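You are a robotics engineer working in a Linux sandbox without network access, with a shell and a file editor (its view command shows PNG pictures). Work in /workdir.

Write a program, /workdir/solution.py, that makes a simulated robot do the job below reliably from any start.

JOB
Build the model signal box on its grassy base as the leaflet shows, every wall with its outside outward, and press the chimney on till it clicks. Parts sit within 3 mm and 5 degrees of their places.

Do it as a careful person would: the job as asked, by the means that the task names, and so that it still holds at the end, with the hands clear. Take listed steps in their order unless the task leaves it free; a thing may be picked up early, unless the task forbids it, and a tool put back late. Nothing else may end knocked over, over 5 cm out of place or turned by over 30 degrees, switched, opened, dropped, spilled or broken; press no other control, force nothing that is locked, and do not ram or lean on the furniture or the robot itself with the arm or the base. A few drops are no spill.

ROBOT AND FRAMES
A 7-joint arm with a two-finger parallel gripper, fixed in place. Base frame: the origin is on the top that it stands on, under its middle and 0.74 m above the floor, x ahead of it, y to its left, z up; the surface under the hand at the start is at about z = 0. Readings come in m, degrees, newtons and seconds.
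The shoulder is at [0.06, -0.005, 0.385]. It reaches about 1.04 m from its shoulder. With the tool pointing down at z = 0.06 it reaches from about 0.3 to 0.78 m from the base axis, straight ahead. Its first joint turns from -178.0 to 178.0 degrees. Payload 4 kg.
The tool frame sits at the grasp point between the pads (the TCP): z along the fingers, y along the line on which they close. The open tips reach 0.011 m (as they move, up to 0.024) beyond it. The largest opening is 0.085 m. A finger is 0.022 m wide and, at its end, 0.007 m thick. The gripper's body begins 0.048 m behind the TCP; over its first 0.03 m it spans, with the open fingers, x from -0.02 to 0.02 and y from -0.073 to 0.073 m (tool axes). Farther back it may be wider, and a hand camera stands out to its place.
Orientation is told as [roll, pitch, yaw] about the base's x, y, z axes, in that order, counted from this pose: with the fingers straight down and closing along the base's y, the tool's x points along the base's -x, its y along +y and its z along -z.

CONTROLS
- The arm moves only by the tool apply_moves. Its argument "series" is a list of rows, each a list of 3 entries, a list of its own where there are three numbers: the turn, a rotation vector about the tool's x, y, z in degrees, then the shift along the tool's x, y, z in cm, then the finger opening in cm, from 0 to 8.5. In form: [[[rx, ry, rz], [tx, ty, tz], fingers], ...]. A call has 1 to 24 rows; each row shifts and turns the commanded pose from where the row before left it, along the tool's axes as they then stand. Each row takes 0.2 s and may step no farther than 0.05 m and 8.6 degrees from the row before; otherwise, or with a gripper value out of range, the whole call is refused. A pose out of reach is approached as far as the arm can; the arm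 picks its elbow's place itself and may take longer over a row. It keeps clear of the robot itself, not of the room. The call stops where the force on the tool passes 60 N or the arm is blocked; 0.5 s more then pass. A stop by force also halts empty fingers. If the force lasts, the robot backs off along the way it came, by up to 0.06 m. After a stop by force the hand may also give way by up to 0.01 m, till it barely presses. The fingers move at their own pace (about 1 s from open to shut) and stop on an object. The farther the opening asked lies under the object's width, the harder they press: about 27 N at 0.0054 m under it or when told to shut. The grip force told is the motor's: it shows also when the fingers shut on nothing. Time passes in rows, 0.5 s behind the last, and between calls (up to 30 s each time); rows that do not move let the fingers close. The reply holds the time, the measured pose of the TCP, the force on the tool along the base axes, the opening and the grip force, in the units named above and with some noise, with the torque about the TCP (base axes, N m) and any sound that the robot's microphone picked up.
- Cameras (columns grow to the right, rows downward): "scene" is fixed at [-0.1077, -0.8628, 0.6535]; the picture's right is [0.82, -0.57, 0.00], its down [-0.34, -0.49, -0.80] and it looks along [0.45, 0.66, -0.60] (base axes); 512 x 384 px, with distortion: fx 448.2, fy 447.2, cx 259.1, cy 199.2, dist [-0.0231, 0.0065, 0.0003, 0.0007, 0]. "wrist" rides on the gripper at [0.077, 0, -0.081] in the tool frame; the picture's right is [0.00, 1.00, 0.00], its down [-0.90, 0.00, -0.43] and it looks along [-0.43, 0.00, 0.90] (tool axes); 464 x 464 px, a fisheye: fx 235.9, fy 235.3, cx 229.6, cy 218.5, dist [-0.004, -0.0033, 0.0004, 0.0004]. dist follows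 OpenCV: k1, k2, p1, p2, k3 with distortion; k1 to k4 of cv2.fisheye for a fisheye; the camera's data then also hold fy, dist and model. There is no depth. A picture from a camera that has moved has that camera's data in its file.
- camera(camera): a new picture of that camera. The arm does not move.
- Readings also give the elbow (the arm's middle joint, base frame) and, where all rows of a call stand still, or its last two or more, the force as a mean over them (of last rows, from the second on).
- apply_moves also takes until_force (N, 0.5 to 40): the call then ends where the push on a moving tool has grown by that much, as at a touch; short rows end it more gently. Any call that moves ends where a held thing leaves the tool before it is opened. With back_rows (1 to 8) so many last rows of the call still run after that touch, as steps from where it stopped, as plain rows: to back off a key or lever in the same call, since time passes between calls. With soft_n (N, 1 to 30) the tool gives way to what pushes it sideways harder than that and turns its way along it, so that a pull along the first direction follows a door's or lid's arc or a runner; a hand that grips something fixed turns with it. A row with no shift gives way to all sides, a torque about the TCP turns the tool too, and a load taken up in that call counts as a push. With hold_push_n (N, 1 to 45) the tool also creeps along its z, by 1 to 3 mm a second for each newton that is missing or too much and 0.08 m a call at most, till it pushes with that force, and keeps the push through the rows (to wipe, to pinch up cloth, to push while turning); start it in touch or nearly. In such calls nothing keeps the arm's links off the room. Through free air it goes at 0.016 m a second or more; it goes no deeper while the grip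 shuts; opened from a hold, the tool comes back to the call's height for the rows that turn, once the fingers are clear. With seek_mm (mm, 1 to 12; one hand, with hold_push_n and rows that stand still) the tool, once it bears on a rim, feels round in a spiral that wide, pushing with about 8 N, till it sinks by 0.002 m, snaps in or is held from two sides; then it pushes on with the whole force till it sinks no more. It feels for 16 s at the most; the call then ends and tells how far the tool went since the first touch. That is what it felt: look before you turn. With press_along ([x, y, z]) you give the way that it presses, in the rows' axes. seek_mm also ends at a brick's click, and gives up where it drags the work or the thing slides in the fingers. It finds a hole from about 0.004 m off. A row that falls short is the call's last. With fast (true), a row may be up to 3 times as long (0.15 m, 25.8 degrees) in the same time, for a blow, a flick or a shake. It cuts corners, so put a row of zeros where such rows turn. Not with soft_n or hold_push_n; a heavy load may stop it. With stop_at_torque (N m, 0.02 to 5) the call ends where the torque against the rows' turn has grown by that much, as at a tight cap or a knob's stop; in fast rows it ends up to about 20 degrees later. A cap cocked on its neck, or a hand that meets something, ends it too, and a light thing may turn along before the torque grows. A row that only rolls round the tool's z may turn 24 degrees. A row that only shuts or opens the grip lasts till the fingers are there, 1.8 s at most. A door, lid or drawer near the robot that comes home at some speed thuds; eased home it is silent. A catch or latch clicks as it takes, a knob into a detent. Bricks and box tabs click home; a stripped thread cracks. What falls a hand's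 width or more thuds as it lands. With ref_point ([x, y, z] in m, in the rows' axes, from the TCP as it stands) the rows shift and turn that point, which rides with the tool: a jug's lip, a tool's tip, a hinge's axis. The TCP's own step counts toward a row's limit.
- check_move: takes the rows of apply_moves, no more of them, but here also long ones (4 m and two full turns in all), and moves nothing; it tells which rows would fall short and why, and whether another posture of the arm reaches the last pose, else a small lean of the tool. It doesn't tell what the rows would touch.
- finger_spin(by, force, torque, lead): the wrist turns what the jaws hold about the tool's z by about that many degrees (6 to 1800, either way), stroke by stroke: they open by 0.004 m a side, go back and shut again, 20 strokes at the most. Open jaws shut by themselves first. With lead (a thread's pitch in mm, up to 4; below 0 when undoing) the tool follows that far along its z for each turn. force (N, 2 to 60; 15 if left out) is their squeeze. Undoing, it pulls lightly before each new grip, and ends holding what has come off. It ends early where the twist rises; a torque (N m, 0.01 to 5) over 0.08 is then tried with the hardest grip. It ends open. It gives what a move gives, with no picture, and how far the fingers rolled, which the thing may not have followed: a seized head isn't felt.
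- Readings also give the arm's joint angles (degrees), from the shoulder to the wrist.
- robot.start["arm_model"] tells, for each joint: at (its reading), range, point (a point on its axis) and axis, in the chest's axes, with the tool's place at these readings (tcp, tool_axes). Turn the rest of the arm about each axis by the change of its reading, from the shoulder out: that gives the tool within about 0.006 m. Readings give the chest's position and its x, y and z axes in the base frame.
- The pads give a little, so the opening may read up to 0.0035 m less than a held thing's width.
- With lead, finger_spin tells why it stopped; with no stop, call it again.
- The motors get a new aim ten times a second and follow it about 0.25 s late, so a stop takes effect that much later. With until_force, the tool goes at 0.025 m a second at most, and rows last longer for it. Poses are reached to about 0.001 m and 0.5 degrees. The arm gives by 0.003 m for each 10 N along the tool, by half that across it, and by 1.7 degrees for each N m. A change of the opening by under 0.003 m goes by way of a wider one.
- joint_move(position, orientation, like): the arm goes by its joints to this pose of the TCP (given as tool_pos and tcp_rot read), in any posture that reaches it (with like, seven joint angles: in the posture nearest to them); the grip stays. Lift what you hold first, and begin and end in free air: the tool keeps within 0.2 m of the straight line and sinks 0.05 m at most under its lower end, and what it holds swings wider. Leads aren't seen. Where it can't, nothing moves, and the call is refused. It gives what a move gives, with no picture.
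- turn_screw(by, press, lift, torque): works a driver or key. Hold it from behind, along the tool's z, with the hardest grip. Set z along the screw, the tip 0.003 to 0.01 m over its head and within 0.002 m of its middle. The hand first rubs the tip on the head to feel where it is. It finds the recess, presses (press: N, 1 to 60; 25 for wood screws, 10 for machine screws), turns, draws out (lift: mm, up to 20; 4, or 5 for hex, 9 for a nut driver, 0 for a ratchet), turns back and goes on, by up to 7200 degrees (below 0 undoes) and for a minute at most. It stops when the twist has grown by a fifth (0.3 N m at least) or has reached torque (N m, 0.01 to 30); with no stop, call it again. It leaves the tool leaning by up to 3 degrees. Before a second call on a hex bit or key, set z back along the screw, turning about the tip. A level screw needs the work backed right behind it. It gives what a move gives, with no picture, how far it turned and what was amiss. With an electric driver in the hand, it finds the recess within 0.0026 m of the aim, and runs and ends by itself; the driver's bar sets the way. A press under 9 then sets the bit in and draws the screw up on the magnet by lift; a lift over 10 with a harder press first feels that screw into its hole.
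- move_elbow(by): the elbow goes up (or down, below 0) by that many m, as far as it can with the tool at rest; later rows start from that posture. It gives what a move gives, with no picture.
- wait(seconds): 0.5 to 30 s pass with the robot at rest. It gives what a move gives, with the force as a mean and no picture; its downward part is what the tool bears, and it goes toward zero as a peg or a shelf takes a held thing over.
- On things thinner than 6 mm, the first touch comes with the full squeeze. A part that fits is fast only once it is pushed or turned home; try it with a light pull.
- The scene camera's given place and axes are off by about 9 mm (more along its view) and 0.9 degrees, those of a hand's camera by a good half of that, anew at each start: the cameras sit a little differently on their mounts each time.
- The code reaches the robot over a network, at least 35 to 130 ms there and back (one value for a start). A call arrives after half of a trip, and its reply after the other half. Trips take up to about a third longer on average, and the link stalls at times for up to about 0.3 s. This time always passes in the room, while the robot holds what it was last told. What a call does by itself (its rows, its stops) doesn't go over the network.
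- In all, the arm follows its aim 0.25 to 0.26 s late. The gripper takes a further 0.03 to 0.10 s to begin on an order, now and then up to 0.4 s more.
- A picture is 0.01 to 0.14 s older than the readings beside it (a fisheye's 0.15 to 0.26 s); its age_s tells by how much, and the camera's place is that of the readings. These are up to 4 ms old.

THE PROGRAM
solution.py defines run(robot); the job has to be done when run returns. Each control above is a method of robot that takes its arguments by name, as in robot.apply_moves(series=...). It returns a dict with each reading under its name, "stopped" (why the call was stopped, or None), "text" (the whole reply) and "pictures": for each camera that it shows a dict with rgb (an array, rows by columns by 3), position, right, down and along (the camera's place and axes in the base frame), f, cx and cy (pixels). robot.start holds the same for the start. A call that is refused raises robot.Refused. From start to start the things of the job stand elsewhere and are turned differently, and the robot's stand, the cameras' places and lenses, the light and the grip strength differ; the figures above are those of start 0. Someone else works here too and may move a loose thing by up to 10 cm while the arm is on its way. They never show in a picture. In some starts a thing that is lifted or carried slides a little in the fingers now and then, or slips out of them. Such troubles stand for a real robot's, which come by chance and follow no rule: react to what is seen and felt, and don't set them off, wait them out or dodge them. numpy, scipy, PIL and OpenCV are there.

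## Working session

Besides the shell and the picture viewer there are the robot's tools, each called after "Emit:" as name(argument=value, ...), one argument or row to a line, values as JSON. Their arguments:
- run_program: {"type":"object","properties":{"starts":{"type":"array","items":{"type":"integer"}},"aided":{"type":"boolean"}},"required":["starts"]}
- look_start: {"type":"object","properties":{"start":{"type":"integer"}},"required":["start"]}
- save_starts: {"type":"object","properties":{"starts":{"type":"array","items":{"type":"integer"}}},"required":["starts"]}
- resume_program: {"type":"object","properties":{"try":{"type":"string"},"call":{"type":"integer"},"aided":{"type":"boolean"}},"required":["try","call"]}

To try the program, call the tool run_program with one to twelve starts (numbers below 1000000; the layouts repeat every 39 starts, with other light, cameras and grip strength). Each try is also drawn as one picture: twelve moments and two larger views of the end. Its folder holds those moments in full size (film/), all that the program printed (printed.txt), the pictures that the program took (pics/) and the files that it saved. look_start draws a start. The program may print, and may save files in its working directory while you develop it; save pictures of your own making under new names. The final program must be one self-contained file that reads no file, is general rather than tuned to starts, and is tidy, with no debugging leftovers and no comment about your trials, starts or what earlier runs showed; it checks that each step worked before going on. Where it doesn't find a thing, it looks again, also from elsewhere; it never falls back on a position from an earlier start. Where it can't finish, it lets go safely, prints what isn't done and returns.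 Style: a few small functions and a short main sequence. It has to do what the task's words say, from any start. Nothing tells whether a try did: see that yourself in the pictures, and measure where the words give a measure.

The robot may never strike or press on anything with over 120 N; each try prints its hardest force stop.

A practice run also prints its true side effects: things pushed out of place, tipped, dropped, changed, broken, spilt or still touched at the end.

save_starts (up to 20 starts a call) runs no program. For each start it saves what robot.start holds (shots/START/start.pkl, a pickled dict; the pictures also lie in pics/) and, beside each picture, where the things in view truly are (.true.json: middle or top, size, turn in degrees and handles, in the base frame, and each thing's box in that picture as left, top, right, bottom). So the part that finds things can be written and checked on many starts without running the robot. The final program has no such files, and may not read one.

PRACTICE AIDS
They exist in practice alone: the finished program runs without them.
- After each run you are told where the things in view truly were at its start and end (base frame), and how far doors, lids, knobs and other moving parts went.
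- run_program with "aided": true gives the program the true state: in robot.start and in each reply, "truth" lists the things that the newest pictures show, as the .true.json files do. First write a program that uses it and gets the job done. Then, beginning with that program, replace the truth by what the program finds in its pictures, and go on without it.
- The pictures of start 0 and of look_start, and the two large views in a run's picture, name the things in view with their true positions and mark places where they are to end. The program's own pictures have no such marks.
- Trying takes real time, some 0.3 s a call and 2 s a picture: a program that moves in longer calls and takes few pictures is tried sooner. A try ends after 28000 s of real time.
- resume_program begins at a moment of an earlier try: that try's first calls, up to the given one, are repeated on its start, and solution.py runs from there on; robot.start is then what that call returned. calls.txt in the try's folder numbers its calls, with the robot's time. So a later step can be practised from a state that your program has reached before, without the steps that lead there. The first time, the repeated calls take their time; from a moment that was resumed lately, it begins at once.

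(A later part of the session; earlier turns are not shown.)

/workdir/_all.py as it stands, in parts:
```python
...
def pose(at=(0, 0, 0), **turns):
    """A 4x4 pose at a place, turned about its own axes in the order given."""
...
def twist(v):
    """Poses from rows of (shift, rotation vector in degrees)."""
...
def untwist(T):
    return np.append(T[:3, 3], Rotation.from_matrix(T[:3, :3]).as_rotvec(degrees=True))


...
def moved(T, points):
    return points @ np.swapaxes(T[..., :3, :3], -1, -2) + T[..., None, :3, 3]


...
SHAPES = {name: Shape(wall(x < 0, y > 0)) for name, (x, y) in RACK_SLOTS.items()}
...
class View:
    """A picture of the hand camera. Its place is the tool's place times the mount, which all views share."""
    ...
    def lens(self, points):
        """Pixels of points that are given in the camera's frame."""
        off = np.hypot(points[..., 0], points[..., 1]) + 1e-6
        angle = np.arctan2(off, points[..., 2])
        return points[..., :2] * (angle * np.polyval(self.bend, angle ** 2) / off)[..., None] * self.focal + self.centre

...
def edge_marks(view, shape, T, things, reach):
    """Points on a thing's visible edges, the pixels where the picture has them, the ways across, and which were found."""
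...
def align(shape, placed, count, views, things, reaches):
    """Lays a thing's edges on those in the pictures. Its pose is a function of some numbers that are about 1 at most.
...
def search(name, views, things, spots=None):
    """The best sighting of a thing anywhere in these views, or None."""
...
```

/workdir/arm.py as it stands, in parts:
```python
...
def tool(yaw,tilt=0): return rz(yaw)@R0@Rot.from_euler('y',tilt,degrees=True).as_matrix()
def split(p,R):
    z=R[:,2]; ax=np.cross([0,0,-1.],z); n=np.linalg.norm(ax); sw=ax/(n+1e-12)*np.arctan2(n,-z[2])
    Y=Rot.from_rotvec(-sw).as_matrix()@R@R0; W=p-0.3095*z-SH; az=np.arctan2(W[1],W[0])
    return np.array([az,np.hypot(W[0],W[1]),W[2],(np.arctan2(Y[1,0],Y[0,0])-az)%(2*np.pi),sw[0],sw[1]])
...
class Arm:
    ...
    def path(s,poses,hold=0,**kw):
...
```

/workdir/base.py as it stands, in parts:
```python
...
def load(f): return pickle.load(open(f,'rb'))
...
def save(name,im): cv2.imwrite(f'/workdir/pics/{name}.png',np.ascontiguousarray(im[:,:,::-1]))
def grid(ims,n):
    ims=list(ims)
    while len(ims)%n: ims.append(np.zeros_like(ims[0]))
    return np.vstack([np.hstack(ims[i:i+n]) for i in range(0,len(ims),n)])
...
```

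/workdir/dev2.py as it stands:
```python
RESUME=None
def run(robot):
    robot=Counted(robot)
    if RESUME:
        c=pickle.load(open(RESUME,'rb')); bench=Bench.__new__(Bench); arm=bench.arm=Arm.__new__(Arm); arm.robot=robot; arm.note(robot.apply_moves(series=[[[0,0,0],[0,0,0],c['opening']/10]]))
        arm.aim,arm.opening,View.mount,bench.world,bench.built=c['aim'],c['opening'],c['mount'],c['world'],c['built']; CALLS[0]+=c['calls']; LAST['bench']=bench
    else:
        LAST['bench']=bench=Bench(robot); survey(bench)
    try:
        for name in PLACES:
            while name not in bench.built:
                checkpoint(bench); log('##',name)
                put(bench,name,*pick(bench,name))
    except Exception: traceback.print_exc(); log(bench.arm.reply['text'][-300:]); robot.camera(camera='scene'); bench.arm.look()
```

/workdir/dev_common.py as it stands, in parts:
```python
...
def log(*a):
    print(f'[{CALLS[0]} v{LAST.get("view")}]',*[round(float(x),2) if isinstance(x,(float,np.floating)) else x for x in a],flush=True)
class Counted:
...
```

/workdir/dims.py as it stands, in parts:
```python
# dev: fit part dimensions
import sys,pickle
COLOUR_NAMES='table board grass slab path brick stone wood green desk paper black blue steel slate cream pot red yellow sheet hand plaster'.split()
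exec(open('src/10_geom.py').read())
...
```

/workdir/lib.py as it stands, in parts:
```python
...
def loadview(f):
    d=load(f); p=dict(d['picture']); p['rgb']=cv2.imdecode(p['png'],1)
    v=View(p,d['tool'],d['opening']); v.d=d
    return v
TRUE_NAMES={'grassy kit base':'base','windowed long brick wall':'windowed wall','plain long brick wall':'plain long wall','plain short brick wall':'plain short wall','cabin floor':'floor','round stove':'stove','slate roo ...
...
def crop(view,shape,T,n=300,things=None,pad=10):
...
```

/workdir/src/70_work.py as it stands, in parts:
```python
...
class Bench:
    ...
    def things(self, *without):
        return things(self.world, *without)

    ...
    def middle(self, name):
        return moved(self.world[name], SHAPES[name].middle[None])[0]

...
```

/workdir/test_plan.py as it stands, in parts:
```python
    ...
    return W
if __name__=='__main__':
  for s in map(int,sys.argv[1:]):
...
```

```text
truly, at the end (base frame, m): grassy kit base middle [0.334, -0.078, 0.04], turned -96.0 degrees; windowed long brick wall middle [0.311, 0.286, 0.034], turned -90.0 degrees; plain long brick wall middle [0.363, 0.286, 0.034], turned -90.0 degrees; plain short brick wall middle [0.311, 0.15, 0.034], turned -90.0 degrees; brick door wall middle [0.363, 0.15, 0.034], turned -90.0 degrees; long glazed wall middle [0.207, 0.286, 0.031], turned -90.0 degrees; long boarded wall middle [0.259, 0.286, 0.031], turned -90.0 degrees; boarded door wall middle [0.207, 0.15, 0.031], turned -90.0 degrees; short glazed wall middle [0.259, 0.15, 0.031], turned -90.0 degrees; locking frame middle [0.494, -0.32, 0.013], turned -63.0 degrees; cabin floor middle [0.204, -0.499, 0.034], turned 90.0 degrees; lever frame middle [0.165, -0.292, 0.02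], turned -58.0 degrees; round stove middle [0.324, -0.475, 0.024], turned -40.0 degrees; slate roof middle [0.393, -0.325, 0.03], turned -90.0 degrees; brick staircase middle [0.072, -0.24, 0.031], turned 26.0 degrees; brick chimney middle [0.101, -0.411, 0.018], turned 16.0 degrees
[20 v9] calibration 0.71 [ 75.79   2.34 -81.08 -20.46 -20.2   88.59]
[20 v9] found floor 3.21 0.69 [ 203.94 -496.59    5.52    3.46   -3.41   89.89]
[20 v9] found roof 3.39 0.71 [ 392.96 -324.94    5.65    0.73    0.05  -90.01]
[20 v9] found board 3.53 0.68 [ 299.94 -365.23    0.      0.      0.    -89.92]
[20 v9] found staircase 2.74 0.68 [  71.36 -239.83    0.32    0.9     0.27   25.9 ]
[20 v9] found locking frame 2.16 0.75 [ 495.38 -319.59   -0.95   -1.12   -2.32  117.13]
[20 v9] found lever frame 1.58 0.73 [ 165.35 -291.82    6.26    0.45   -1.54  -57.6 ]
[20 v9] found chimney 2.13 0.7 [ 100.06 -410.51   -0.38   -0.75   -0.08   18.93]
Traceback (most recent call last):
  File "solution.py", line 1068, in run
    LAST['bench']=bench=Bench(robot); survey(bench)
                                      ~~~~~~^^^^^^^
  File "solution.py", line 919, in survey
    world[name] = found.pose
                  ^^^^^^^^^^
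AttributeError: 'NoneType' object has no attribute 'pose'

start 9: the program ran to its end; ended at 426 s after 261 calls; force stops 0; side effects: cabin levers is still touched; picture: runs/013_start9/film.png
truly, at the start (base frame, m): grassy kit base middle [0.309, -0.124, 0.04], turned -87.0 degrees; windowed long brick wall middle [0.311, 0.236, 0.034], turned -90.0 degrees; plain long brick wall middle [0.363, 0.236, 0.034], turned -90.0 degrees; plain short brick wall middle [0.311, 0.1, 0.034], turned -90.0 degrees; brick door wall middle [0.363, 0.1, 0.034], turned -90.0 degrees; long glazed wall middle [0.207, 0.236, 0.031], turned -90.0 degrees; long boarded wall middle [0.259, 0.236, 0.031], turned -90.0 degrees; boarded door wall middle [0.207, 0.1, 0.031], turned -90.0 degrees; short glazed wall middle [0.259, 0.1, 0.031], turned -90.0 degrees; locking frame middle [0.074, -0.373, 0.013], turned -145.0 degrees; cabin floor middle [0.239, -0.345, 0.041], turned -15.0 degrees; lever frame middle [0.067, -0.447, 0.014], turned -48.0 degrees; round stove middle [0.318, -0.492, 0.024], turned -116.0 degrees; slate roof middle [0.393, -0.375, 0.03], turned -90.0 degrees; brick staircase middle [0.288, -0.588, 0.031], turned 124.0 degrees; brick chimney middle [0.52, -0.49, 0.018], turned 50.0 degrees
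truly, at the end (base frame, m): grassy kit base middle [0.309, -0.124, 0.04], turned -87.0 degrees; windowed long brick wall middle [0.269, -0.163, 0.046], turned -87.0 degrees; brick door wall middle [0.314, -0.225, 0.046], turned 3.0 degrees; long glazed wall middle [0.207, 0.236, 0.031], turned -90.0 degrees; long boarded wall middle [0.259, 0.236, 0.031], turned -90.0 degrees; boarded door wall middle [0.207, 0.1, 0.031], turned -90.0 degrees; short glazed wall middle [0.259, 0.1, 0.031], turned -90.0 degrees; cabin floor middle [0.312, -0.16, 0.102], turned -87.0 degrees; lever frame middle [0.292, -0.154, 0.095], turned -87.0 degrees; round stove middle [0.331, -0.197, 0.098], turned -83.0 degrees; slate roof middle [0.393, -0.375, 0.03], turned -90.0 degrees; brick staircase middle [0.316, -0.047, 0.049], turned -87.0 degrees; brick chimney middle [0.52, -0.49, 0.018], turned 50.0 degrees; signal box leaflet middle [0.57, -0.12, 0.133], turned -90.0 degrees; fittings board middle [0.3, -0.415, 0.007], turned -90.0 degrees; slotted wall board middle [0.285, 0.18, 0.008], turned -90.0 degrees
   0.     0.  ] [13.8, 25.8, 25.8] [-89.13 447.04 -44.02 221.59  -0.    -0.  ] [-33.76 276.89  36.08 126.97   0.09  -0.08]
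[207 v43]   grounded 0.67 0.55 [-0.47 -0.23 -0.79 -1.03  2.09 -0.07]
[207 v43] second look lever frame 3.35 0.67 [ 0.56 -0.15  0.81  1.02 -2.1  -0.44]
[212 v43] gripped 14.0 [-0.35 -0.09 -0.44 -0.03 -0.29  0.22]
[215 v44] host floor 3.42 0.69 [-0.3  -0.13  0.02 -0.    0.    0.01]
[215 v44] held 0.49 14.0 [-0.1   0.36 -0.03 -0.04  0.1   0.07]
[218 v44] above [ 0.08 -0.08 -0.32  0.08  0.02  0.12]
[219 v44] down [0.6  0.39 1.78 0.08 0.02 0.02] [0.3, 0.6, 1.5] [-0.03, 0.01, 0.0] True
[225 v44] above [-0.09 -1.28  0.28  0.08  0.02  0.12]
[226 v44] down [-0.21  0.14  2.08  0.08  0.02  0.12] [0.6, 0.4, -0.1] [-0.02, 0.03, -0.05] True
[227 v44] above [ 0.98 -0.04 -0.62  0.08  0.02  0.12]
[228 v44] down [ 0.75 -0.62  1.78  0.08  0.02  0.02] [0.3, 0.2, 0.8] [-0.01, -0.03, -0.01] True
[229 v44] above [-0.9   0.27 -0.02  0.08  0.02  0.12]
[230 v44] down [0.09 0.22 2.08 0.08 0.02 0.02] [-0.9, -0.4, 1.6] [0.0, -0.01, -0.03] True
[232 v44] above [0.13 0.82 0.18 0.08 0.02 0.12]
[233 v44] down [0.34 1.01 1.98 0.08 0.02 0.02] [-0.6, -0.6, 0.4] [-0.02, 0.0, 0.0] True
[238 v44] above [-0.17 -0.87 -0.12  0.08  0.02  0.12]
[239 v44] down [-0.29 -1.16  1.98  0.08  0.02  0.02] [-0.1, -0.1, 0.9] [-0.05, 0.04, 0.0] True
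[245 v44] above [1.3  0.25 0.18 0.08 0.02 0.12]
[246 v44] down [ 0.87 -0.23  2.08  0.08  0.02  0.02] [-0.5, 0.0, 0.4] [-0.02, 0.01, 0.0] True
[252 v44] above [-0.72 -0.04 -0.42  0.08  0.02  0.12]
[253 v44] down [-1.04 -0.22  1.98  0.08  0.02  0.02] [-0.5, -1.1, 0.0] [-0.03, 0.01, 0.0] True
[254 v44] above [ 0.54 -0.71 -0.42  0.08  0.02  0.02]
[255 v44] down [ 0.13 -0.89  1.98  0.08  0.02  0.02] [-0.2, -0.3, 1.3] [-0.05, -0.05, 0.03] True
[258 v44] above [-0.48  0.75  0.18  0.08  0.02  0.12]
[259 v44] down [0.44 1.1  1.88 0.08 0.02 0.02] [0.2, -0.2, -0.1] [0.02, 0.0, 0.02] True
Traceback (most recent call last):
  File "solution.py", line 1073, in run
    put(bench,name,*pick(bench,name))
    ~~~^^^^^^^^^^^^^^^^^^^^^^^^^^^^^^
  File "solution.py", line 1015, in put
    raise Trouble('it does not go in')
<run_path>.Trouble: it does not go in
[259 v44] ow a turn about the tool's z of: [200.0, -310.0]
chest position: [-0.0, 0.0001, 0.3847]
chest axes: [[1.0, 0.0, 0.0], [0.0, 1.0, 0.0], [0.0, 0.0, 1.0]]
stopped in row 6: the force on the tool changed by as much as was asked; the commanded pose now lies on the row's line, as far along as the tool got

start 10: the program ran to its end; ended at 172 s after 92 calls; force stops 0; side effects: none; picture: runs/013_start10/film.png
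truly, at the start (base frame, m): grassy kit base middle [0.324, -0.209, 0.04], turned -95.0 degrees; windowed long brick wall middle [0.311, 0.136, 0.034], turned -90.0 degrees; plain long brick wall middle [0.363, 0.136, 0.034], turned -90.0 degrees; plain short brick wall middle [0.311, 0.0, 0.034], turned -90.0 degrees; brick door wall middle [0.363, 0.0, 0.034], turned -90.0 degrees; long glazed wall middle [0.207, 0.136, 0.031], turned -90.0 degrees; long boarded wall middle [0.259, 0.136, 0.031], turned -90.0 degrees; boarded door wall middle [0.207, 0.0, 0.031], turned -90.0 degrees; short glazed wall middle [0.259, 0.0, 0.031], turned -90.0 degrees; locking frame middle [0.146, -0.444, 0.019], turned 139.0 degrees; cabin floor middle [0.252, -0.47, 0.041], turned -90.0 degrees; lever frame middle [0.246, -0.707, 0.014], turned -157.0 degrees; round stove middle [0.358, -0.64, 0.024], turned -148.0 degrees; slate roof middle [0.393, -0.475, 0.03], turned -90.0 degrees; brick staircase middle [0.091, -0.558, 0.031], turned -145.0 degrees; brick chimney middle [0.269, -0.572, 0.024], turned 83.0 degrees
truly, at the end (base frame, m): grassy kit base middle [0.324, -0.209, 0.04], turned -95.0 degrees; windowed long brick wall middle [0.311, 0.136, 0.034], turned -90.0 degrees; plain long brick wall middle [0.363, 0.136, 0.034], turned -90.0 degrees; plain short brick wall middle [0.326, -0.18, 0.046], turned 175.0 degrees; brick door wall middle [0.363, 0.0, 0.034], turned -90.0 degrees; long glazed wall middle [0.207, 0.136, 0.031], turned -90.0 degrees; long boarded wall middle [0.259, 0.136, 0.031], turned -90.0 degrees; boarded door wall middle [0.207, 0.0, 0.031], turned -90.0 degrees; short glazed wall middle [0.259, 0.0, 0.031], turned -90.0 degrees; locking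 frame middle [0.32, -0.244, 0.031], turned 85.0 degrees; cabin floor middle [0.252, -0.47, 0.041], turned -90.0 degrees; lever frame middle [0.246, -0.707, 0.014], turned -157.0 degrees; round stove middle [0.358, -0.64, 0.024], turned -148.0 degrees; slate roof middle [0.393, -0.475, 0.03], turned -90.0 degrees; brick staircase middle [0.342, -0.133, 0.049], turned -95.0 degrees; brick chimney middle [0.269, -0.572, 0.024], turned 83.0 degrees
checkpoint 1 time 97.1 cpu 49
[41 v13] ## locking frame
[43 v14]   grounded 0.76 0.75 [-0.   -0.1   0.06 -0.66  0.07 -0.12]
[43 v14] first look locking frame 3.09 0.76 [-0.3   0.3   0.83  0.74 -0.27 -0.32]
[43 v14] plan 0 [ -0.     0.    32.59   0.   180.     0.  ] [18.2, 30.2, 30.2] [-79.02 452.3  -36.91 217.71  -0.    -0.  ] [-43.2  357.52 -24.9  128.19   0.01  -0.01]
[45 v15]   grounded 0.81 0.8 [ 0.08 -0.07 -0.16 -0.2  -0.14 -0.01]
[45 v15] second look locking frame 3.04 0.81 [ 0.09  0.01  0.    0.    0.   -0.02]
[53 v15] gripped 18.0 [-0.24  0.4   0.09  0.2   0.2  -0.03]
[56 v16] host base 3.21 0.7 [-0.08 -0.16  0.01 -0.    0.01  0.  ]
[56 v16] held 0.44 18.0 [ 0.28 -0.02  0.17  0.01 -0.25 -0.01]
[62 v16] above [ 0.4  -0.38  0.01 -0.1  -0.13  0.21]
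[63 v16] down [ 0.54  0.33  0.01 -0.1  -0.13  0.21] [0.4, 0.4, 1.1] [0.01, 0.01, -0.02] True
[66 v17] placed 2.6 0.5 [-0.3   0.22 -0.02 -0.    0.06 -0.03]
[66 v17] === checkpoint 2 time 131.9 cpu 52
[66 v17] ## plain short wall
[68 v18] first look plain short wall 3.11 0.86 [ 0.63  0.34 -0.    0.14  0.02 -0.16]
[68 v18] plan 0 [  20.55    0.     65.09 -179.75   -0.      9.42] [5.0, 17.0, 17.0] [-12.01 255.81  -6.13 101.87   6.02  -0.15] [-39.4  276.22   5.93  34.39  -0.51  -5.98]
[70 v19] second look plain short wall 3.14 0.75 [-0.01 -0.04 -0.   -0.05  0.02 -0.  ]
[73 v19] gripped 4.6 [ 0.37 -0.25  0.33 -0.16 -0.06  0.26]
[76 v20] host base 3.25 0.74 [-0.09 -0.26  0.    0.    0.   -0.05]
[76 v20] held 0.62 4.6 [ 1.09 -0.02  0.17 -0.03 -0.74  0.04]
[82 v20] above [-0.02  0.82  0.6  -0.22  0.07  0.13]
[85 v20] down [0.64 0.47 0.37 0.28 0.27 0.08] [-0.4, 1.3, 1.5] [0.04, -0.08, -0.03] True
[88 v21] placed 3.46 0.87 [ 0.    0.39  0.02 -0.1  -0.   -0.19]
[88 v21] === checkpoint 3 time 163.9 cpu 55
[88 v21] ## plain long wall
[90 v22] first look plain long wall 2.41 0.77 [ 0.49  0.46 -0.    0.3   0.02 -0.04]
Traceback (most recent call last):
  File "solution.py", line 1073, in run
    put(bench,name,*pick(bench,name))
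                    ~~~~^^^^^^^^^^^^
  File "solution.py", line 954, in pick
    tool = move.start @ move.grasp
           ^^^^^^^^^^
AttributeError: 'NoneType' object has no attribute 'start'
[90 v22] ]
gripper_width: 0.085
gripper_force: 0.1
joint angles: [-57.9, 62.0, -56.1, 124.0, 24.5, 30.6, -54.9]
elbow: [0.2492, -0.3174, 0.5864]
joints allow a turn about the tool's z of: [210.0, -280.0]
chest position: [-0.0001, 0.0001, 0.3848]
chest axes: [[1.0, 0.0, 0.0], [0.0, 1.0, 0.0], [0.0, 0.0, 1.0]]

start 11: the program ran to its end; ended at 353 s after 207 calls; force stops 0; side effects: cabin lower right is still touched; picture: runs/013_start11/film.png
truly, at the start (base frame, m): grassy kit base middle [0.306, -0.069, 0.04], turned -76.0 degrees; windowed long brick wall middle [0.311, 0.286, 0.034], turned -90.0 degrees; plain long brick wall middle [0.363, 0.286, 0.034], turned -90.0 degrees; plain short brick wall middle [0.311, 0.15, 0.034], turned -90.0 degrees; brick door wall middle [0.363, 0.15, 0.034], turned -90.0 degrees; long glazed wall middle [0.207, 0.286, 0.031], turned -90.0 degrees; long boarded wall middle [0.259, 0.286, 0.031], turned -90.0 degrees; boarded door wall middle [0.207, 0.15, 0.031], turned -90.0 degrees; short glazed wall middle [0.259, 0.15, 0.031], turned -90.0 degrees; locking frame middle [0.438, -0.56, 0.013], turned 39.0 degrees; cabin floor middle [0.252, -0.32, 0.041], turned -90.0 degrees; lever frame middle [0.073, -0.253, 0.014], turned 160.0 degrees; round stove middle [0.256, -0.531, 0.018], turned -159.0 degrees; slate roof middle [0.393, -0.325, 0.03], turned -90.0 degrees; brick staircase middle [0.277, -0.441, 0.037], turned 156.0 degrees; brick chimney middle [0.569, -0.358, 0.018], turned -164.0 degrees
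truly, at the end (base frame, m): grassy kit base middle [0.307, -0.07, 0.04], turned -76.0 degrees; windowed long brick wall middle [0.311, 0.286, 0.034], turned -90.0 degrees; plain long brick wall middle [0.356, -0.094, 0.046], turned 104.0 degrees; plain short brick wall middle [0.3, -0.042, 0.046], turned -166.0 degrees; brick door wall middle [0.331, -0.168, 0.046], turned 14.0 degrees; long glazed wall middle [0.207, 0.286, 0.031], turned -90.0 degrees; long boarded wall middle [0.259, 0.286, 0.031], turned -90.0 degrees; boarded door wall middle [0.207, 0.15, 0.031], turned -90.0 degrees; short glazed wall middle [0.259, 0.15, 0.031], turned -90.0 degrees; locking frame middle [0.315, -0.104, 0.031], turned 104.0 degrees; cabin floor middle [0.252, -0.32, 0.041], turned -90.0 degrees; lever frame middle [0.073, -0.253, 0.014], turned 160.0 degrees; round stove middle [0.256, -0.531, 0.018], turned -159.0 degrees; slate roof middle [0.393, -0.325, 0.03], turned -90.0 degrees; brick staircase middle [0.299, 0.008, 0.049], turned -76.0 degrees; brick chimney middle [0.569, -0.358, 0.018], turned -164.0 degrees
an 0 [ -0.     0.    60.02   0.   180.     0.  ] [5.0, 17.0, 17.0] [ 26.67 334.07  -9.49 243.33   0.01  -0.7 ] [-31.81 317.02   2.49  45.67   0.01   0.  ]
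[123 v27] second look brick door wall 2.88 0.55 [-0.07  0.14  0.07  0.02 -0.01  0.18]
[130 v27] gripped 4.8 [-0.18  0.38 -0.39  0.13  0.    0.29]
[134 v28] host base 2.85 0.77 [ 0.17  0.51  0.   -0.    0.   -0.07]
[134 v28] held 0.52 4.8 [ 0.68  0.02  0.17 -0.05  0.06  0.01]
[138 v28] above [-0.03  0.13 -0.75  0.03  0.16 -0.19]
[140 v28] down [ 0.07  0.41 10.35 -0.07 -0.24 -0.19] [-1.0, 0.2, 0.6] [0.0, 0.08, 0.02] True
[142 v28] above [ 0.12  0.32  0.15  0.03  0.06 -0.19]
[144 v28] down [-0.07 -0.14 10.05 -0.07  0.06 -0.19] [0.4, 0.2, 0.9] [-0.05, 0.03, 0.03] True
[150 v28] above [ 0.51 -0.4   0.65 -0.17  0.06  0.21]
[152 v28] down [ 1.68 -0.71 10.25 -0.17 -0.24  0.21] [-2.2, 0.2, 1.8] [-0.03, 0.24, 0.05] True
[158 v28] above [-0.63  0.09  0.45 -0.07  0.06  0.11]
[160 v28] down [-0.79  0.08 10.56  0.13  0.26  0.11] [2.8, -0.4, -0.5] [-0.03, -0.15, -0.02] True
[166 v28] above [-0.73  0.98 -0.65 -0.07  0.26  0.21]
[168 v28] down [-0.9   0.37 10.05  0.03  0.06  0.01] [-2.6, -3.5, 0.7] [-0.06, 0.04, 0.0] True
[171 v28] above [-0.29 -0.51  0.05  0.03  0.06  0.01]
[173 v28] down [ 0.29 -0.28 10.35  0.03 -0.14  0.01] [-3.2, 0.0, 1.9] [0.05, 0.04, 0.02] True
[179 v28] above [ 0.6   0.43 -0.04 -0.17  0.36 -0.09]
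[181 v28] down [ 2.19  0.01 10.35 -0.27 -0.34  0.21] [-0.6, -0.8, 1.1] [0.03, -0.01, 0.06] True
[187 v28] above [-1.05 -0.96  0.55  0.13  0.16  0.11]
[189 v28] down [-1.18 -1.21 10.55  0.03  0.06  0.11] [0.8, -0.1, 0.4] [0.0, -0.04, -0.02] True
[195 v28] above [ 0.54 -0.5   0.65  0.03  0.06 -0.09]
[197 v28] down [ 1.38 -1.17 10.05  0.13 -0.14  0.01] [-3.1, 0.6, 0.3] [0.04, 0.0, 0.07] True
[203 v28] above [ 0.12  0.92  0.45  0.23 -0.24 -0.09]
[205 v28] down [ 0.24 -0.47 10.25  0.43 -0.14  0.01] [-0.3, -1.1, 0.9] [-0.01, -0.03, 0.05] True
Traceback (most recent call last):
  File "solution.py", line 1073, in run
    put(bench,name,*pick(bench,name))
    ~~~^^^^^^^^^^^^^^^^^^^^^^^^^^^^^^
  File "solution.py", line 1015, in put
    raise Trouble('it does not go in')
<run_path>.Trouble: it does not go in
[205 v28] a turn about the tool's z of: [120.0, -360.0]
chest position: [0.0001, 0.0001, 0.3848]
chest axes: [[1.0, 0.0, 0.0], [0.0, 1.0, 0.0], [0.0, 0.0, 1.0]]
stopped in row 12: the force on the tool changed by as much as was asked; the commanded pose now lies on the row's line, as far along as the tool got

start 12: the program ran to its end; ended at 190 s after 98 calls; force stops 0; side effects: none; picture: runs/013_start12/film.png
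truly, at the start (base frame, m): grassy kit base middle [0.306, -0.064, 0.04], turned -93.0 degrees; windowed long brick wall middle [0.311, 0.286, 0.034], turned -90.0 degrees; plain long brick wall middle [0.363, 0.286, 0.034], turned -90.0 degrees; plain short brick wall middle [0.311, 0.15, 0.034], turned -90.0 degrees; brick door wall middle [0.363, 0.15, 0.034], turned -90.0 degrees; long glazed wall middle [0.207, 0.286, 0.031], turned -90.0 degrees; long boarded wall middle [0.259, 0.286, 0.031], turned -90.0 degrees; boarded door wall middle [0.207, 0.15, 0.031], turned -90.0 degrees; short glazed wall middle [0.259, 0.15, 0.031], turned -90.0 degrees; locking frame middle [0.072, -0.494, 0.013], turned -48.0 degrees; cabin floor middle [0.373, -0.545, 0.031], turned -177.0 degrees; lever frame middle [0.219, -0.309, 0.02], turned 37.0 degrees; round stove middle [0.292, -0.226, 0.018], turned 47.0 degrees; slate roof middle [0.37, -0.317, 0.03], turned -7.0 degrees; brick staircase middle [0.08, -0.308, 0.031], turned -158.0 degrees; brick chimney middle [0.252, -0.241, 0.024], turned 109.0 degrees
truly, at the end (base frame, m): grassy kit base middle [0.306, -0.064, 0.04], turned -93.0 degrees; windowed long brick wall middle [0.311, 0.286, 0.034], turned -90.0 degrees; plain long brick wall middle [0.363, 0.286, 0.034], turned -90.0 degrees; plain short brick wall middle [0.307, -0.035, 0.046], turned 177.0 degrees; brick door wall middle [0.363, 0.15, 0.034], turned -90.0 degrees; long glazed wall middle [0.207, 0.286, 0.031], turned -90.0 degrees; long boarded wall middle [0.259, 0.286, 0.031], turned -90.0 degrees; boarded door wall middle [0.207, 0.15, 0.031], turned -90.0 degrees; short glazed wall middle [0.259, 0.15, 0.031], turned -90.0 degrees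; locking frame middle [0.304, -0.1, 0.031], turned -93.0 degrees; cabin floor middle [0.373, -0.545, 0.031], turned -177.0 degrees; lever frame middle [0.219, -0.309, 0.02], turned 37.0 degrees; round stove middle [0.292, -0.226, 0.018], turned 47.0 degrees; slate roof middle [0.37, -0.317, 0.03], turned -7.0 degrees; brick staircase middle [0.321, 0.012, 0.049], turned -93.0 degrees; brick chimney middle [0.252, -0.241, 0.024], turned 109.0 degrees
  0.35 -0.28  0.07]
[48 v15] second look locking frame 2.96 0.75 [ 0.08 -0.02 -0.    0.   -0.   -0.12]
[53 v15] gripped 17.8 [-0.28 -1.42  0.69  0.1  -0.1  -0.15]
[56 v16] host base 3.19 0.79 [-0.1   0.06 -0.   -0.    0.01 -0.23]
[56 v16] held 0.46 17.8 [ 0.37  0.1   0.13 -0.   -0.5   0.08]
[60 v16] above [ 0.1   0.15 -0.42  0.01  0.02  0.17]
[61 v16] down [ 0.41  0.06 -0.12  0.01  0.02  0.17] [0.6, 1.1, 0.6] [0.0, -0.01, 0.02] True
[64 v17] placed 2.72 0.52 [-0.32  0.13  0.09 -0.01 -0.02 -0.02]
[64 v17] === checkpoint 2 time 138.6 cpu 50
[64 v17] ## plain short wall
[66 v18] first look plain short wall 3.2 0.81 [-0.26 -0.03  0.    0.25  0.02 -0.12]
[66 v18] plan 0 [ 15.45   0.    65.09   0.   174.     0.  ] [5.0, 17.0, 17.0] [ 33.8  300.01  -6.1  236.09  -5.98  -0.23] [ -7.68 266.89   5.91 184.64   0.34   5.98]
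[68 v19] second look plain short wall 3.25 0.73 [0.   0.06 0.03 0.02 0.02 0.01]
[71 v19] gripped 5.1 [ 0.1   0.1  -0.51 -0.15 -0.24 -0.12]
[74 v20] host base 3.25 0.66 [ 0.03 -0.39 -0.01 -0.    0.    0.26]
[74 v20] held 0.71 5.1 [-0.27  0.2   0.09  0.08 -0.06  0.1 ]
[80 v20] above [ 0.12 -0.45  0.35 -0.35 -0.03  0.04]
[83 v20] down [ 0.18  0.25 -0.05 -0.35 -0.03  0.04] [0.6, 0.1, 0.1] [-0.01, -0.08, 0.01] True
[86 v21] placed 3.31 0.8 [-0.    0.19  0.01 -0.06 -0.    0.33]
[86 v21] === checkpoint 3 time 175.0 cpu 53
[86 v21] ## plain long wall
[88 v22] first look plain long wall 2.97 0.82 [ 0.27  0.22 -0.    0.2  -0.   -0.01]
[88 v22] plan 0 [ -0.     0.    60.02   0.   180.     0.  ] [5.0, 17.0, 17.0] [ 43.43 415.55  -9.48 226.59  -0.    -0.2 ] [-19.6  303.3    2.51 106.82   0.02  -0.01]
[90 v23] second look plain long wall 3.16 0.81 [-0.07 -0.03  0.02 -0.1  -0.01  0.01]
[94 v23] gripped 4.9 [ 0.09  0.46  0.25 -0.3  -0.19  0.02]
Traceback (most recent call last):
  File "solution.py", line 1073, in run
    put(bench,name,*pick(bench,name))
    ~~~^^^^^^^^^^^^^^^^^^^^^^^^^^^^^^
  File "solution.py", line 988, in put
    arm.travel(hover, bench.things(), load)
    ~~~~~~~~~~^^^^^^^^^^^^^^^^^^^^^^^^^^^^^
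  File "solution.py", line 715, in travel
    raise Trouble('the arm was stopped on its way')
<run_path>.Trouble: the arm was stopped on its way
[96 v23]  24.1]
elbow: [0.3046, 0.1535, 0.6934]
joints allow a turn about the tool's z of: [280.0, -190.0]
chest position: [0.0002, 0.0001, 0.3847]
chest axes: [[1.0, 0.0, 0.0001], [0.0, 1.0, 0.0], [-0.0001, 0.0, 1.0]]
stopped in row 1: the held thing left the tool; the commanded pose is now the measured one
```

```bash
cd /workdir
python - <<'E'
s=open('dev_common.py').read()
s=s.replace("for x in a],flush=True)","for x in a],file=open('log.txt','a'))")
open('dev_common.py','w').write(s)
s=open('dev2.py').read()
s=s.replace("traceback.print_exc();","traceback.print_exc(file=open('log.txt','a')); print('FAILED',name,repr(sys.exc_info()[1]));").replace("RESUME=None","import sys\nRESUME=None")
open('dev2.py','w').write(s)
E
tail -5 runs/013_start12/replies.txt | sed -E 's/joint angles.*chest axes[^|]*//' | cut -c1-400
for s in 1 2 3 4 6 7 9 10 11 12; do echo -n "$s: "; grep " held " runs/013_start$s/printed.txt | awk '{printf "%s:%s ",$2,$4}'; echo; done
python - <<'E'
from lib import *
v=loadview('runs/013_start7/v024.pkl'); print([t for t in v.d['truth'] if 'plain long' in t['name']])
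E
```

```text
94 apply_moves {'series': (1, [0.0, 0.0, -0.0], 0.0)} -> time: 187.2 | tool_pos: [0.3634, 0.2858, 0.0658] | tcp_rot: [0.4, -0.2, -90.0] | ft_force: [-0.1, 0.5, -0.3] | mean force: [-0.05, -0.14, 0.06] | torque: [0.0, 0.02, 0.0] | gripper_width: 0.0049 | gripper_force: 27.6 | 
95 apply_moves {'series': (5, [-0.0, 0.14, -40.0], 0.0)} -> time: 188.8 | tool_pos: [0.3631, 0.2862, 0.1054] | tcp_rot: [0.5, -0.2, -89.9] | ft_force: [0.7, 0.0, -0.3] | torque: [0.04, 0.02, 0.03] | gripper_width: 0.0001 | gripper_force: 25.0 | 
96 apply_moves {'series': (24, [-70.64, 331.29, -53.44], 0.0)} -> time: 189.7 | tool_pos: [0.3647, 0.2878, 0.1065] | tcp_rot: [0.6, 0.0, -90.0] | ft_force: [1.7, 1.3, 1.7] | torque: [-0.11, 0.1, 0.01] | gripper_width: 0.0001 | gripper_force: 24.8 | | stopped in row 1: the held thing left the tool; the commanded pose is now the measured one
97 camera {'camera': 'scene'} -> taken
98 camera {'camera': 'wrist'} -> taken
1: v12]:0.36 
2: v12]:0.13 
3: v12]:0.51 v16]:0.46 
4: v12]:0.66 v16]:0.44 v20]:0.7 v24]:0.72 v28]:0.75 v32]:0.62 v36]:0.69 v40]:0.34 v44]:0.5 v48]:0.71 v52]:0.78 v56]:0.74 v60]:0.52 v64]:0.81 v68]:0.58 
6: v12]:0.48 v16]:0.51 
7: v12]:0.53 v16]:0.56 v20]:0.61 v24]:0.44 
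9: v12]:0.52 v16]:0.48 v20]:0.7 v24]:0.7 v28]:0.56 v32]:0.53 v36]:0.63 v40]:0.26 v44]:0.49 
10: v12]:0.57 v16]:0.44 v20]:0.62 
11: v12]:0.67 v16]:0.52 v20]:0.54 v24]:0.53 v28]:0.52 
12: v12]:0.41 v16]:0.46 v20]:0.71 in:1: 
[{'name': 'plain long brick wall', 'centre': [0.353, -0.159, 0.109], 'size': [0.122, 0.005, 0.056], 'yaw': 88.0, 'tilt': 0, 'foot_top_z': [0.082, 0.137]}]
```

```bash
cd /workdir && cat >> lib.py <<'E'
log=lambda *a:None
def true_of(v,name):
    for t in v.d['truth'] or []:
        if TRUE_NAMES.get(t['name'],t['name'])==name: return t
def run_view(run,s,i):
    v=loadview(f'/workdir/runs/{run:03d}_start{s}/v{i:03d}.pkl'); View.mount=v.d['mount']
    f=f'/workdir/runs/{run:03d}_start{s}/w{i:03d}.pkl'
    v.w=pickle.load(open(f,'rb')) if os.path.exists(f) else None
    return v
def label(im,t): cv2.putText(im,t,(4,14),0,.45,(255,255,0),1); return im
E
cat > t.py <<'E'
from lib import *
ims=[]
for s,i,n in ((1,12,'staircase'),(2,12,'staircase'),(3,16,'locking frame'),(6,16,'locking frame'),(7,24,'plain long wall'),(9,44,'lever frame'),(11,28,'brick door wall'),(4,16,'locking frame')):
    v=run_view(13,s,i); T=v.w[n]; t=true_of(v,n); S=SHAPES[n]
    d=np.array(t['centre'])*1000-moved(T,S.middle[None])[0]
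    print(s,n,'true-believed (tool)',d@v.tool[:3,:3],'tilt',t['tilt'],t['foot_top_z'],'believed tilt',np.degrees(np.arccos(T[2,2])).round(1),'yaw',t['yaw'],np.degrees(np.arctan2(T[1,0],T[0,0])).round(1))
    ims.append(label(crop(v,S,T,330,pad=25),f'{s} {n}'))
save('a',grid(ims,4))
E
python t.py
```

```text
1 staircase true-believed (tool) [ 5.72 -0.73  6.75] tilt 17 [0.018, 0.097] believed tilt 0.3 yaw -89.0 -88.2
2 staircase true-believed (tool) [7.9  0.03 0.36] tilt 2 [0.034, 0.098] believed tilt 0.1 yaw -92.0 -92.5
3 locking frame true-believed (tool) [-0.12  0.05  2.04] tilt 0 [0.033, 0.06] believed tilt 0.8 yaw 93.0 -87.1
6 locking frame true-believed (tool) [-0.34 -0.29  2.46] tilt 0 [0.032, 0.058] believed tilt 0.8 yaw 83.0 -97.1
7 plain long wall true-believed (tool) [-0.61 -0.01  7.  ] tilt 0 [0.082, 0.137] believed tilt 0.2 yaw 88.0 88.4
9 lever frame true-believed (tool) [ 0.11 -0.58  1.11] tilt 2 [0.096, 0.126] believed tilt 0.2 yaw -87.0 -86.8
11 brick door wall true-believed (tool) [-0.8  -0.36 10.62] tilt 0 [0.079, 0.134] believed tilt 0.1 yaw 14.0 14.0
4 locking frame true-believed (tool) [0.11 0.43 0.36] tilt 0 [0.033, 0.06] believed tilt 0.4 yaw -90.0 89.8
```

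View /workdir/pics/a.png

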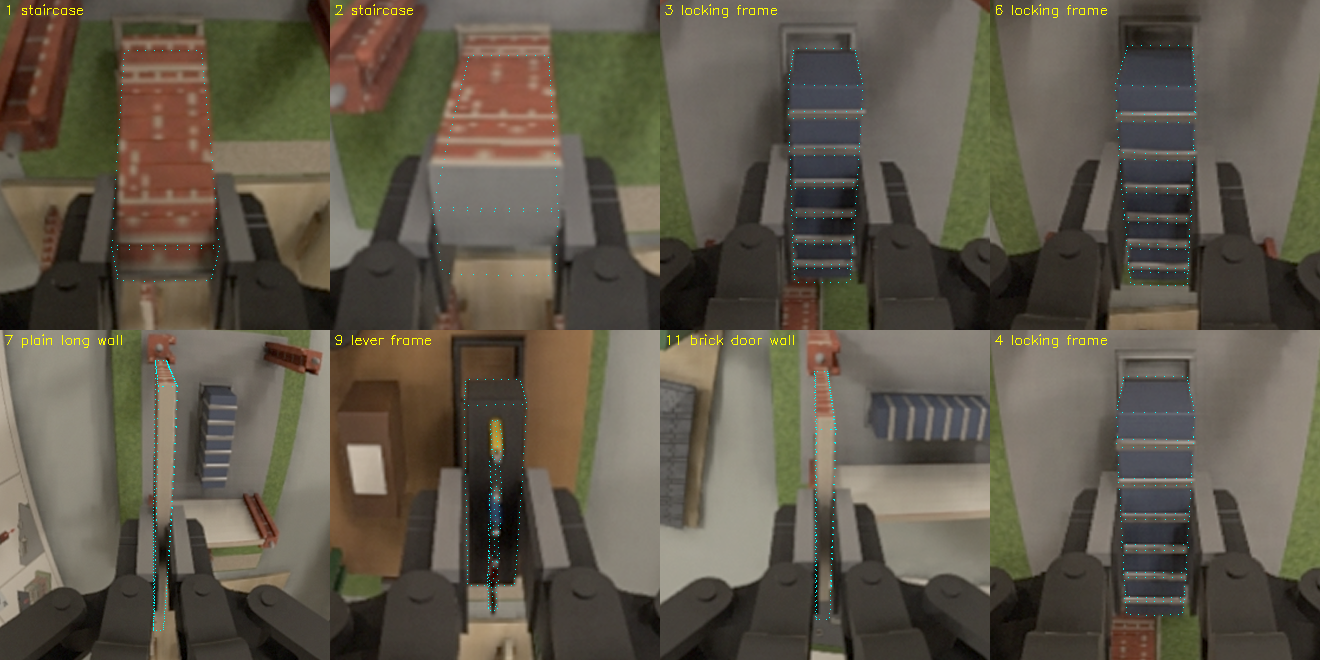

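```bash
cd /workdir && cat > held.py <<'E'
from lib import *
def cases(run,starts):
    for s in starts:
        d=f'runs/{run:03d}_start{s}'; f=d+'/log.txt' if os.path.exists(d+'/log.txt') else d+'/printed.txt'
        name=None
        for l in open(f):
            m=re.match(r'\[\d+ v(\d+)\] (##|held) (.*)',l)
            if m and m[2]=='##': name=m[3].strip()
            elif m:
                v=run_view(run,s,int(m[1]))
                vec=np.array(re.search(r'\[([^\]]*)\]\s*$',m[3])[1].split(),float)
                T=v.w[name]; g=inv(T)@v.tool@twist(vec)     # nominal grasp
                yield s,int(m[1]),name,v,v.tool@inv(g),things(v.w,name)
def slid(v): return pose((0,0,14))@twist(np.insert(np.asarray(v,float),[1,2,3],0,axis=-1))@pose((0,0,-14))
def in_hand(shape,T,view,things):
    inner=inv(view.tool)@T
    points,pixels,across,_=edge_marks(view,shape,T,things,1)
    cross=np.abs(across[:,1])>.6
    image=cv2.GaussianBlur(np.log(view.rgb+np.float32(15)),(0,0),.8)
    slopes=[np.tanh(norm(cv2.Sobel(image,-1,1-k,k),axis=2)/8/.05) for k in (0,1)]
    grid=np.stack(np.meshgrid(np.arange(-9,9.1,.5),np.arange(-3,16,1.),np.arange(-24,24.1,1.5)),-1).reshape(-1,3)
    total=0
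    for k,group in enumerate((points[~cross],points[cross])):
        group=group[::len(group)//60+1]
        px=view.lens(moved((inv(View.mount)@slid(grid)@inner).astype(np.float32),group.astype(np.float32))).astype(np.float32)
        total=total+cv2.remap(slopes[k],px,None,cv2.INTER_LINEAR).mean(1)
    total-=np.log1p(norm(grid/(1.5,3,3),axis=1))*.04
    out=[]
    for _ in range(4):
        g=grid[total.argmax()]; sc=total.max(); total[norm((grid-g)/(2,3,4),axis=1)<1]=-9
        P,e=align(shape,lambda v: view.tool@pose((0,0,14))@twist(np.insert(g,[1,2,3],0)+v*(1,.2,1.5,.2,1.5,.2))@pose((0,0,-14))@inner,6,[view],things,(2,1.5,1.5))
        out.append((sc,e,g,P))
    return out
if __name__=='__main__':
  for s,i,name,v,T,th in cases(13,map(int,sys.argv[1:])):
    S=SHAPES[name]; t=true_of(v,name)
    mid=lambda T:moved(T,S.middle[None])[0]
    tr=(np.array(t['centre'])*1000-mid(T))@v.tool[:3,:3]
    out=in_hand(S,T,v,th); txt=''
    for sc,e,g,P in out[:2]:
        d=(mid(P)-mid(T))@v.tool[:3,:3]; txt+=f' | {sc:.2f} e{e:.2f} x{d[0]:5.1f} z{d[2]:5.1f} r{untwist(inv(v.tool)@P@inv(T)@v.tool)[4]:5.1f}'
    print(f'{s:2d} {i:2d} {name[:14]:14s} true x{tr[0]:5.1f} z{tr[2]:5.1f} t{t["tilt"]:2d}'+txt)
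E
(python held.py 1 2 3 4 6 12 > o1 &  python held.py 7 9 10 11 > o2; wait); cat o1 o2
```

```text
 1 12 staircase      true x  7.3 z  7.0 t17 | 1.94 e0.40 x  4.4 z  1.2 r  5.9 | 1.94 e0.32 x  5.0 z -1.3 r  2.8
 2 12 staircase      true x  7.7 z  0.3 t 2 | 1.92 e0.23 x  5.1 z -3.1 r -3.1 | 1.91 e0.43 x  6.8 z -0.8 r  1.5
 3 12 staircase      true x -0.5 z  0.6 t 0 | 1.91 e0.47 x -0.3 z -0.3 r -0.4 | 1.91 e0.47 x  0.6 z -2.6 r -0.5
 3 16 locking frame  true x  0.9 z  2.4 t 0 | 1.88 e0.52 x -0.4 z  3.6 r -1.3 | 1.86 e0.41 x  0.7 z  1.8 r -0.4
 4 12 staircase      true x -0.2 z  0.9 t 0 | 1.92 e0.63 x -0.0 z -0.7 r -0.3 | 1.89 e0.69 x  0.7 z -2.3 r -2.6
 4 16 locking frame  true x  0.4 z  0.5 t 0 | 1.92 e0.51 x -0.3 z  0.7 r -1.0 | 1.88 e0.66 x  0.4 z -0.8 r  0.6
 4 20 plain short wa true x  0.1 z  0.1 t 0 | 1.85 e0.59 x  0.8 z  8.4 r  3.3 | 1.85 e0.50 x  7.2 z  1.0 r  9.7
 4 24 plain long wal true x  0.6 z  0.1 t 0 | 1.75 e0.68 x -0.1 z  6.7 r  0.5 | 1.75 e0.60 x  6.0 z  1.9 r  3.3
 4 28 brick door wal true x  0.3 z  0.1 t 0 | 1.92 e0.72 x -0.6 z  0.6 r -0.1 | 1.88 e0.77 x  0.5 z  0.6 r -3.6
 4 32 windowed wall  true x  0.1 z  0.3 t 0 | 1.86 e0.60 x  0.1 z  0.3 r -0.4 | 1.84 e0.74 x -0.5 z  3.1 r -0.9
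 4 36 floor          true x -0.8 z -0.4 t 0 | 1.92 e0.68 x  0.0 z -0.4 r  0.1 | 1.62 e0.49 x  0.1 z -0.8 r -0.8
 4 40 stove          true x -0.1 z  0.2 t 1 | 1.48 e0.51 x  0.4 z  0.0 r -3.1 | 1.47 e0.48 x -0.9 z  1.7 r -2.2
 4 44 lever frame    true x  0.5 z -0.4 t 1 | 1.90 e0.55 x  0.1 z -0.4 r  1.0 | 1.87 e0.46 x  1.3 z -2.1 r  2.4
 4 48 boarded door w true x -0.1 z -0.3 t 1 | 1.95 e0.72 x -0.8 z -0.9 r -1.3 | 1.95 e0.76 x -1.5 z  2.0 r -0.2
 4 52 long boarded w true x -0.8 z  0.1 t 0 | 1.89 e0.58 x  1.5 z  2.7 r -5.7 | 1.84 e0.69 x  2.9 z  0.1 r -3.2
 4 56 short glazed w true x -0.4 z  0.0 t 1 | 1.97 e0.73 x -0.2 z  0.3 r -0.2 | 1.92 e0.76 x -0.3 z  2.0 r -3.3
 4 60 long glazed wa true x  0.2 z  0.2 t 0 | 1.84 e0.42 x 14.1 z 11.7 r 21.6 | 1.78 e0.48 x 14.0 z  8.6 r 21.2
 4 64 roof           true x -0.4 z -0.1 t 1 | 1.83 e0.80 x  0.1 z -0.3 r  0.1 | 1.66 e0.76 x  0.2 z -0.4 r -0.0
 4 68 chimney        true x -0.7 z  0.0 t 0 | 1.91 e0.61 x -1.0 z  0.2 r -0.2 | 1.90 e0.62 x -2.3 z  2.3 r  0.6
 6 12 staircase      true x -0.1 z  0.4 t 0 | 1.95 e0.55 x -0.2 z -1.3 r -1.1 | 1.93 e0.41 x -1.6 z  1.0 r  0.4
 6 16 locking frame  true x  0.3 z  2.9 t 0 | 1.86 e0.47 x  1.4 z  1.4 r  0.9 | 1.84 e0.47 x -0.7 z  3.1 r -1.3
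12 12 staircase      true x  0.3 z  0.8 t 0 | 1.98 e0.48 x -0.3 z -0.3 r -0.0 | 1.94 e0.32 x  1.0 z -2.6 r -1.4
12 16 locking frame  true x  0.0 z -0.4 t 0 | 1.87 e0.47 x -0.3 z  0.6 r -1.1 | 1.81 e0.49 x -0.7 z  1.1 r -1.5
12 20 plain short wa true x -0.6 z  0.5 t 0 | 1.93 e0.78 x -0.6 z  0.6 r -0.4 | 1.93 e0.80 x  1.1 z  1.9 r  2.5
 7 12 staircase      true x -0.7 z -0.2 t 0 | 1.89 e0.56 x  0.2 z -2.1 r -0.5 | 1.86 e0.52 x  4.1 z  3.3 r  1.6
 7 16 locking frame  true x  0.2 z  1.0 t 0 | 1.90 e0.45 x -0.2 z  1.4 r -0.4 | 1.88 e0.50 x -1.4 z  2.3 r -1.5
 7 20 plain short wa true x  0.1 z  0.1 t 0 | 1.94 e0.59 x -0.5 z  0.3 r -0.3 | 1.91 e0.64 x -0.0 z  0.9 r -3.5
 7 24 plain long wal true x  0.1 z  7.1 t 0 | 1.90 e0.61 x  4.1 z  6.5 r  5.0 | 1.89 e0.59 x  7.4 z  7.5 r  1.7
 9 12 staircase      true x -0.2 z  1.0 t 0 | 1.89 e0.50 x  1.1 z -2.8 r -1.1 | 1.88 e0.39 x  0.2 z -1.8 r  2.7
 9 16 locking frame  true x  0.0 z  0.4 t 0 | 1.88 e0.52 x  0.1 z -0.8 r -0.2 | 1.80 e0.49 x  1.9 z -2.6 r  0.8
 9 20 plain short wa true x  0.9 z  0.3 t 0 | 1.83 e0.51 x  0.1 z  0.3 r -0.3 | 1.78 e0.53 x  2.5 z -2.4 r  2.0
 9 24 plain long wal true x -0.1 z  0.4 t 0 | 1.76 e0.53 x  1.6 z -3.4 r  0.7 | 1.76 e0.49 x  6.5 z -4.0 r  1.8
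 9 28 brick door wal true x -0.4 z  0.1 t 0 | 1.90 e0.46 x  3.5 z -2.6 r  1.3 | 1.88 e0.60 x  0.4 z  0.6 r -0.7
 9 32 windowed wall  true x  0.1 z -0.1 t 0 | 1.90 e0.60 x  1.2 z -3.2 r  1.1 | 1.88 e0.58 x  0.6 z -1.3 r  0.6
 9 36 floor          true x  0.2 z -0.0 t 0 | 1.84 e0.59 x  0.1 z -0.6 r  0.1 | 1.62 e0.49 x -0.0 z -1.1 r -0.3
 9 40 stove          true x  0.6 z -0.5 t 1 | 1.74 e0.27 x -7.7 z  0.2 r 10.2 | 1.73 e0.30 x -5.6 z -2.0 r  9.0
 9 44 lever frame    true x  0.0 z  1.1 t 2 | 1.87 e0.46 x  1.4 z -1.2 r -0.7 | 1.83 e0.50 x -0.6 z  1.8 r -2.4
10 12 staircase      true x -0.5 z  0.1 t 0 | 1.97 e0.57 x -0.1 z -0.9 r -0.4 | 1.95 e0.53 x  1.2 z -3.0 r -1.7
10 16 locking frame  true x -0.0 z -0.3 t 0 | 1.91 e0.41 x  0.1 z  0.3 r -0.5 | 1.89 e0.51 x -1.1 z  1.5 r -1.2
10 20 plain short wa true x -0.3 z  0.2 t 0 | 1.92 e0.60 x -2.6 z  0.0 r  3.7 | 1.91 e0.59 x -1.7 z  2.2 r -2.8
11 12 staircase      true x -0.1 z  0.2 t 0 | 1.92 e0.70 x  0.4 z -0.7 r -0.2 | 1.89 e0.71 x  1.1 z -2.5 r -2.3
11 16 locking frame  true x  0.3 z  0.2 t 0 | 1.88 e0.49 x  0.2 z -0.7 r -0.1 | 1.84 e0.47 x -0.8 z  0.5 r -0.9
11 20 plain short wa true x  0.5 z  0.2 t 0 | 1.93 e0.54 x -0.3 z  0.5 r -0.4 | 1.89 e0.53 x  0.5 z  0.6 r -2.9
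11 24 plain long wal true x  1.0 z  0.5 t 0 | 1.76 e0.51 x  0.6 z -2.5 r -0.3 | 1.69 e0.33 x  9.1 z  4.6 r 12.3
11 28 brick door wal true x -0.1 z 10.8 t 0 | 1.90 e0.79 x  0.2 z  9.9 r  0.1 | 1.90 e0.76 x  1.8 z  8.2 r  1.3
```

```bash
cd /workdir
grep -A6 "## staircase" runs/013_start2/printed.txt | cut -c1-170; grep "found stair" runs/013_start2/printed.txt;  grep -A2 "## staircase" runs/013_start1/printed.txt | cut -c1-170
cat > t.py <<'E'
from lib import *
ims=[]
for s in (1,2):
    w=run_view(13,s,11).d['world']
    for i in (10,11):
        v=run_view(13,s,i); ims.append(label(crop(v,SHAPES['staircase'],w['staircase'],330,pad=25),f'{s} {i}'))
    print(true_of(v,'staircase'))
v=run_view(13,8,9); T=pose((324,-475,6))
for i in range(4):
    v=loadview(f'runs/013_start8/v{i:03d}.pkl'); ims.append(label(crop(v,SHAPES['stove'],T,330,pad=45),f'8 {i}'))
save('a',grid(ims,4))
E
python t.py
```

```text
[21 v9] ## staircase
[23 v10]   grounded 0.34 0.37 [-11.95  -1.34 -10.52  -3.06  18.52   0.74]
[23 v10] first look staircase 2.59 0.34 [-8.37 -1.89  3.24  2.87 10.16 -0.48]
[23 v10] plan 0 [ 19.     0.    52.44 180.     0.     0.  ] [22.0, 34.0, 34.0] [-87.11 536.21 -22.81 247.73   0.01   0.04] [-11.43 273.68  -5.06  99.02  -0.     0.  ]
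[25 v11]   grounded 0.44 0.35 [-2.08  0.17  0.54  0.51  2.56  1.05]
[25 v11] second look staircase 1.76 0.44 [ 2.23  0.52 -0.71 -0.5  -2.61 -0.74]
[32 v11] gripped 21.8 [-0.19 -0.35  0.47  0.08  0.03 -0.01]
[21 v9] found staircase 2.97 0.46 [  77.8  -530.32   -1.55   -4.55   -9.53  -18.85]
[20 v9] ## staircase
[22 v10]   grounded 0.62 0.21 [ 4.44  3.78 -2.77  6.34 -7.44 -0.93]
[22 v10] first look staircase 3.04 0.62 [ 1.69  0.45  3.53  0.08 -1.05 -1.23]
{'name': 'brick staircase', 'centre': [0.141, -0.104, 0.037], 'size': [0.07, 0.022, 0.061], 'yaw': -38.0, 'tilt': 0, 'foot_top_z': [0.006, 0.067]}
{'name': 'brick staircase', 'centre': [0.078, -0.529, 0.031], 'size': [0.07, 0.022, 0.061], 'yaw': -18.0, 'tilt': 0, 'foot_top_z': [0.0, 0.061]}
```

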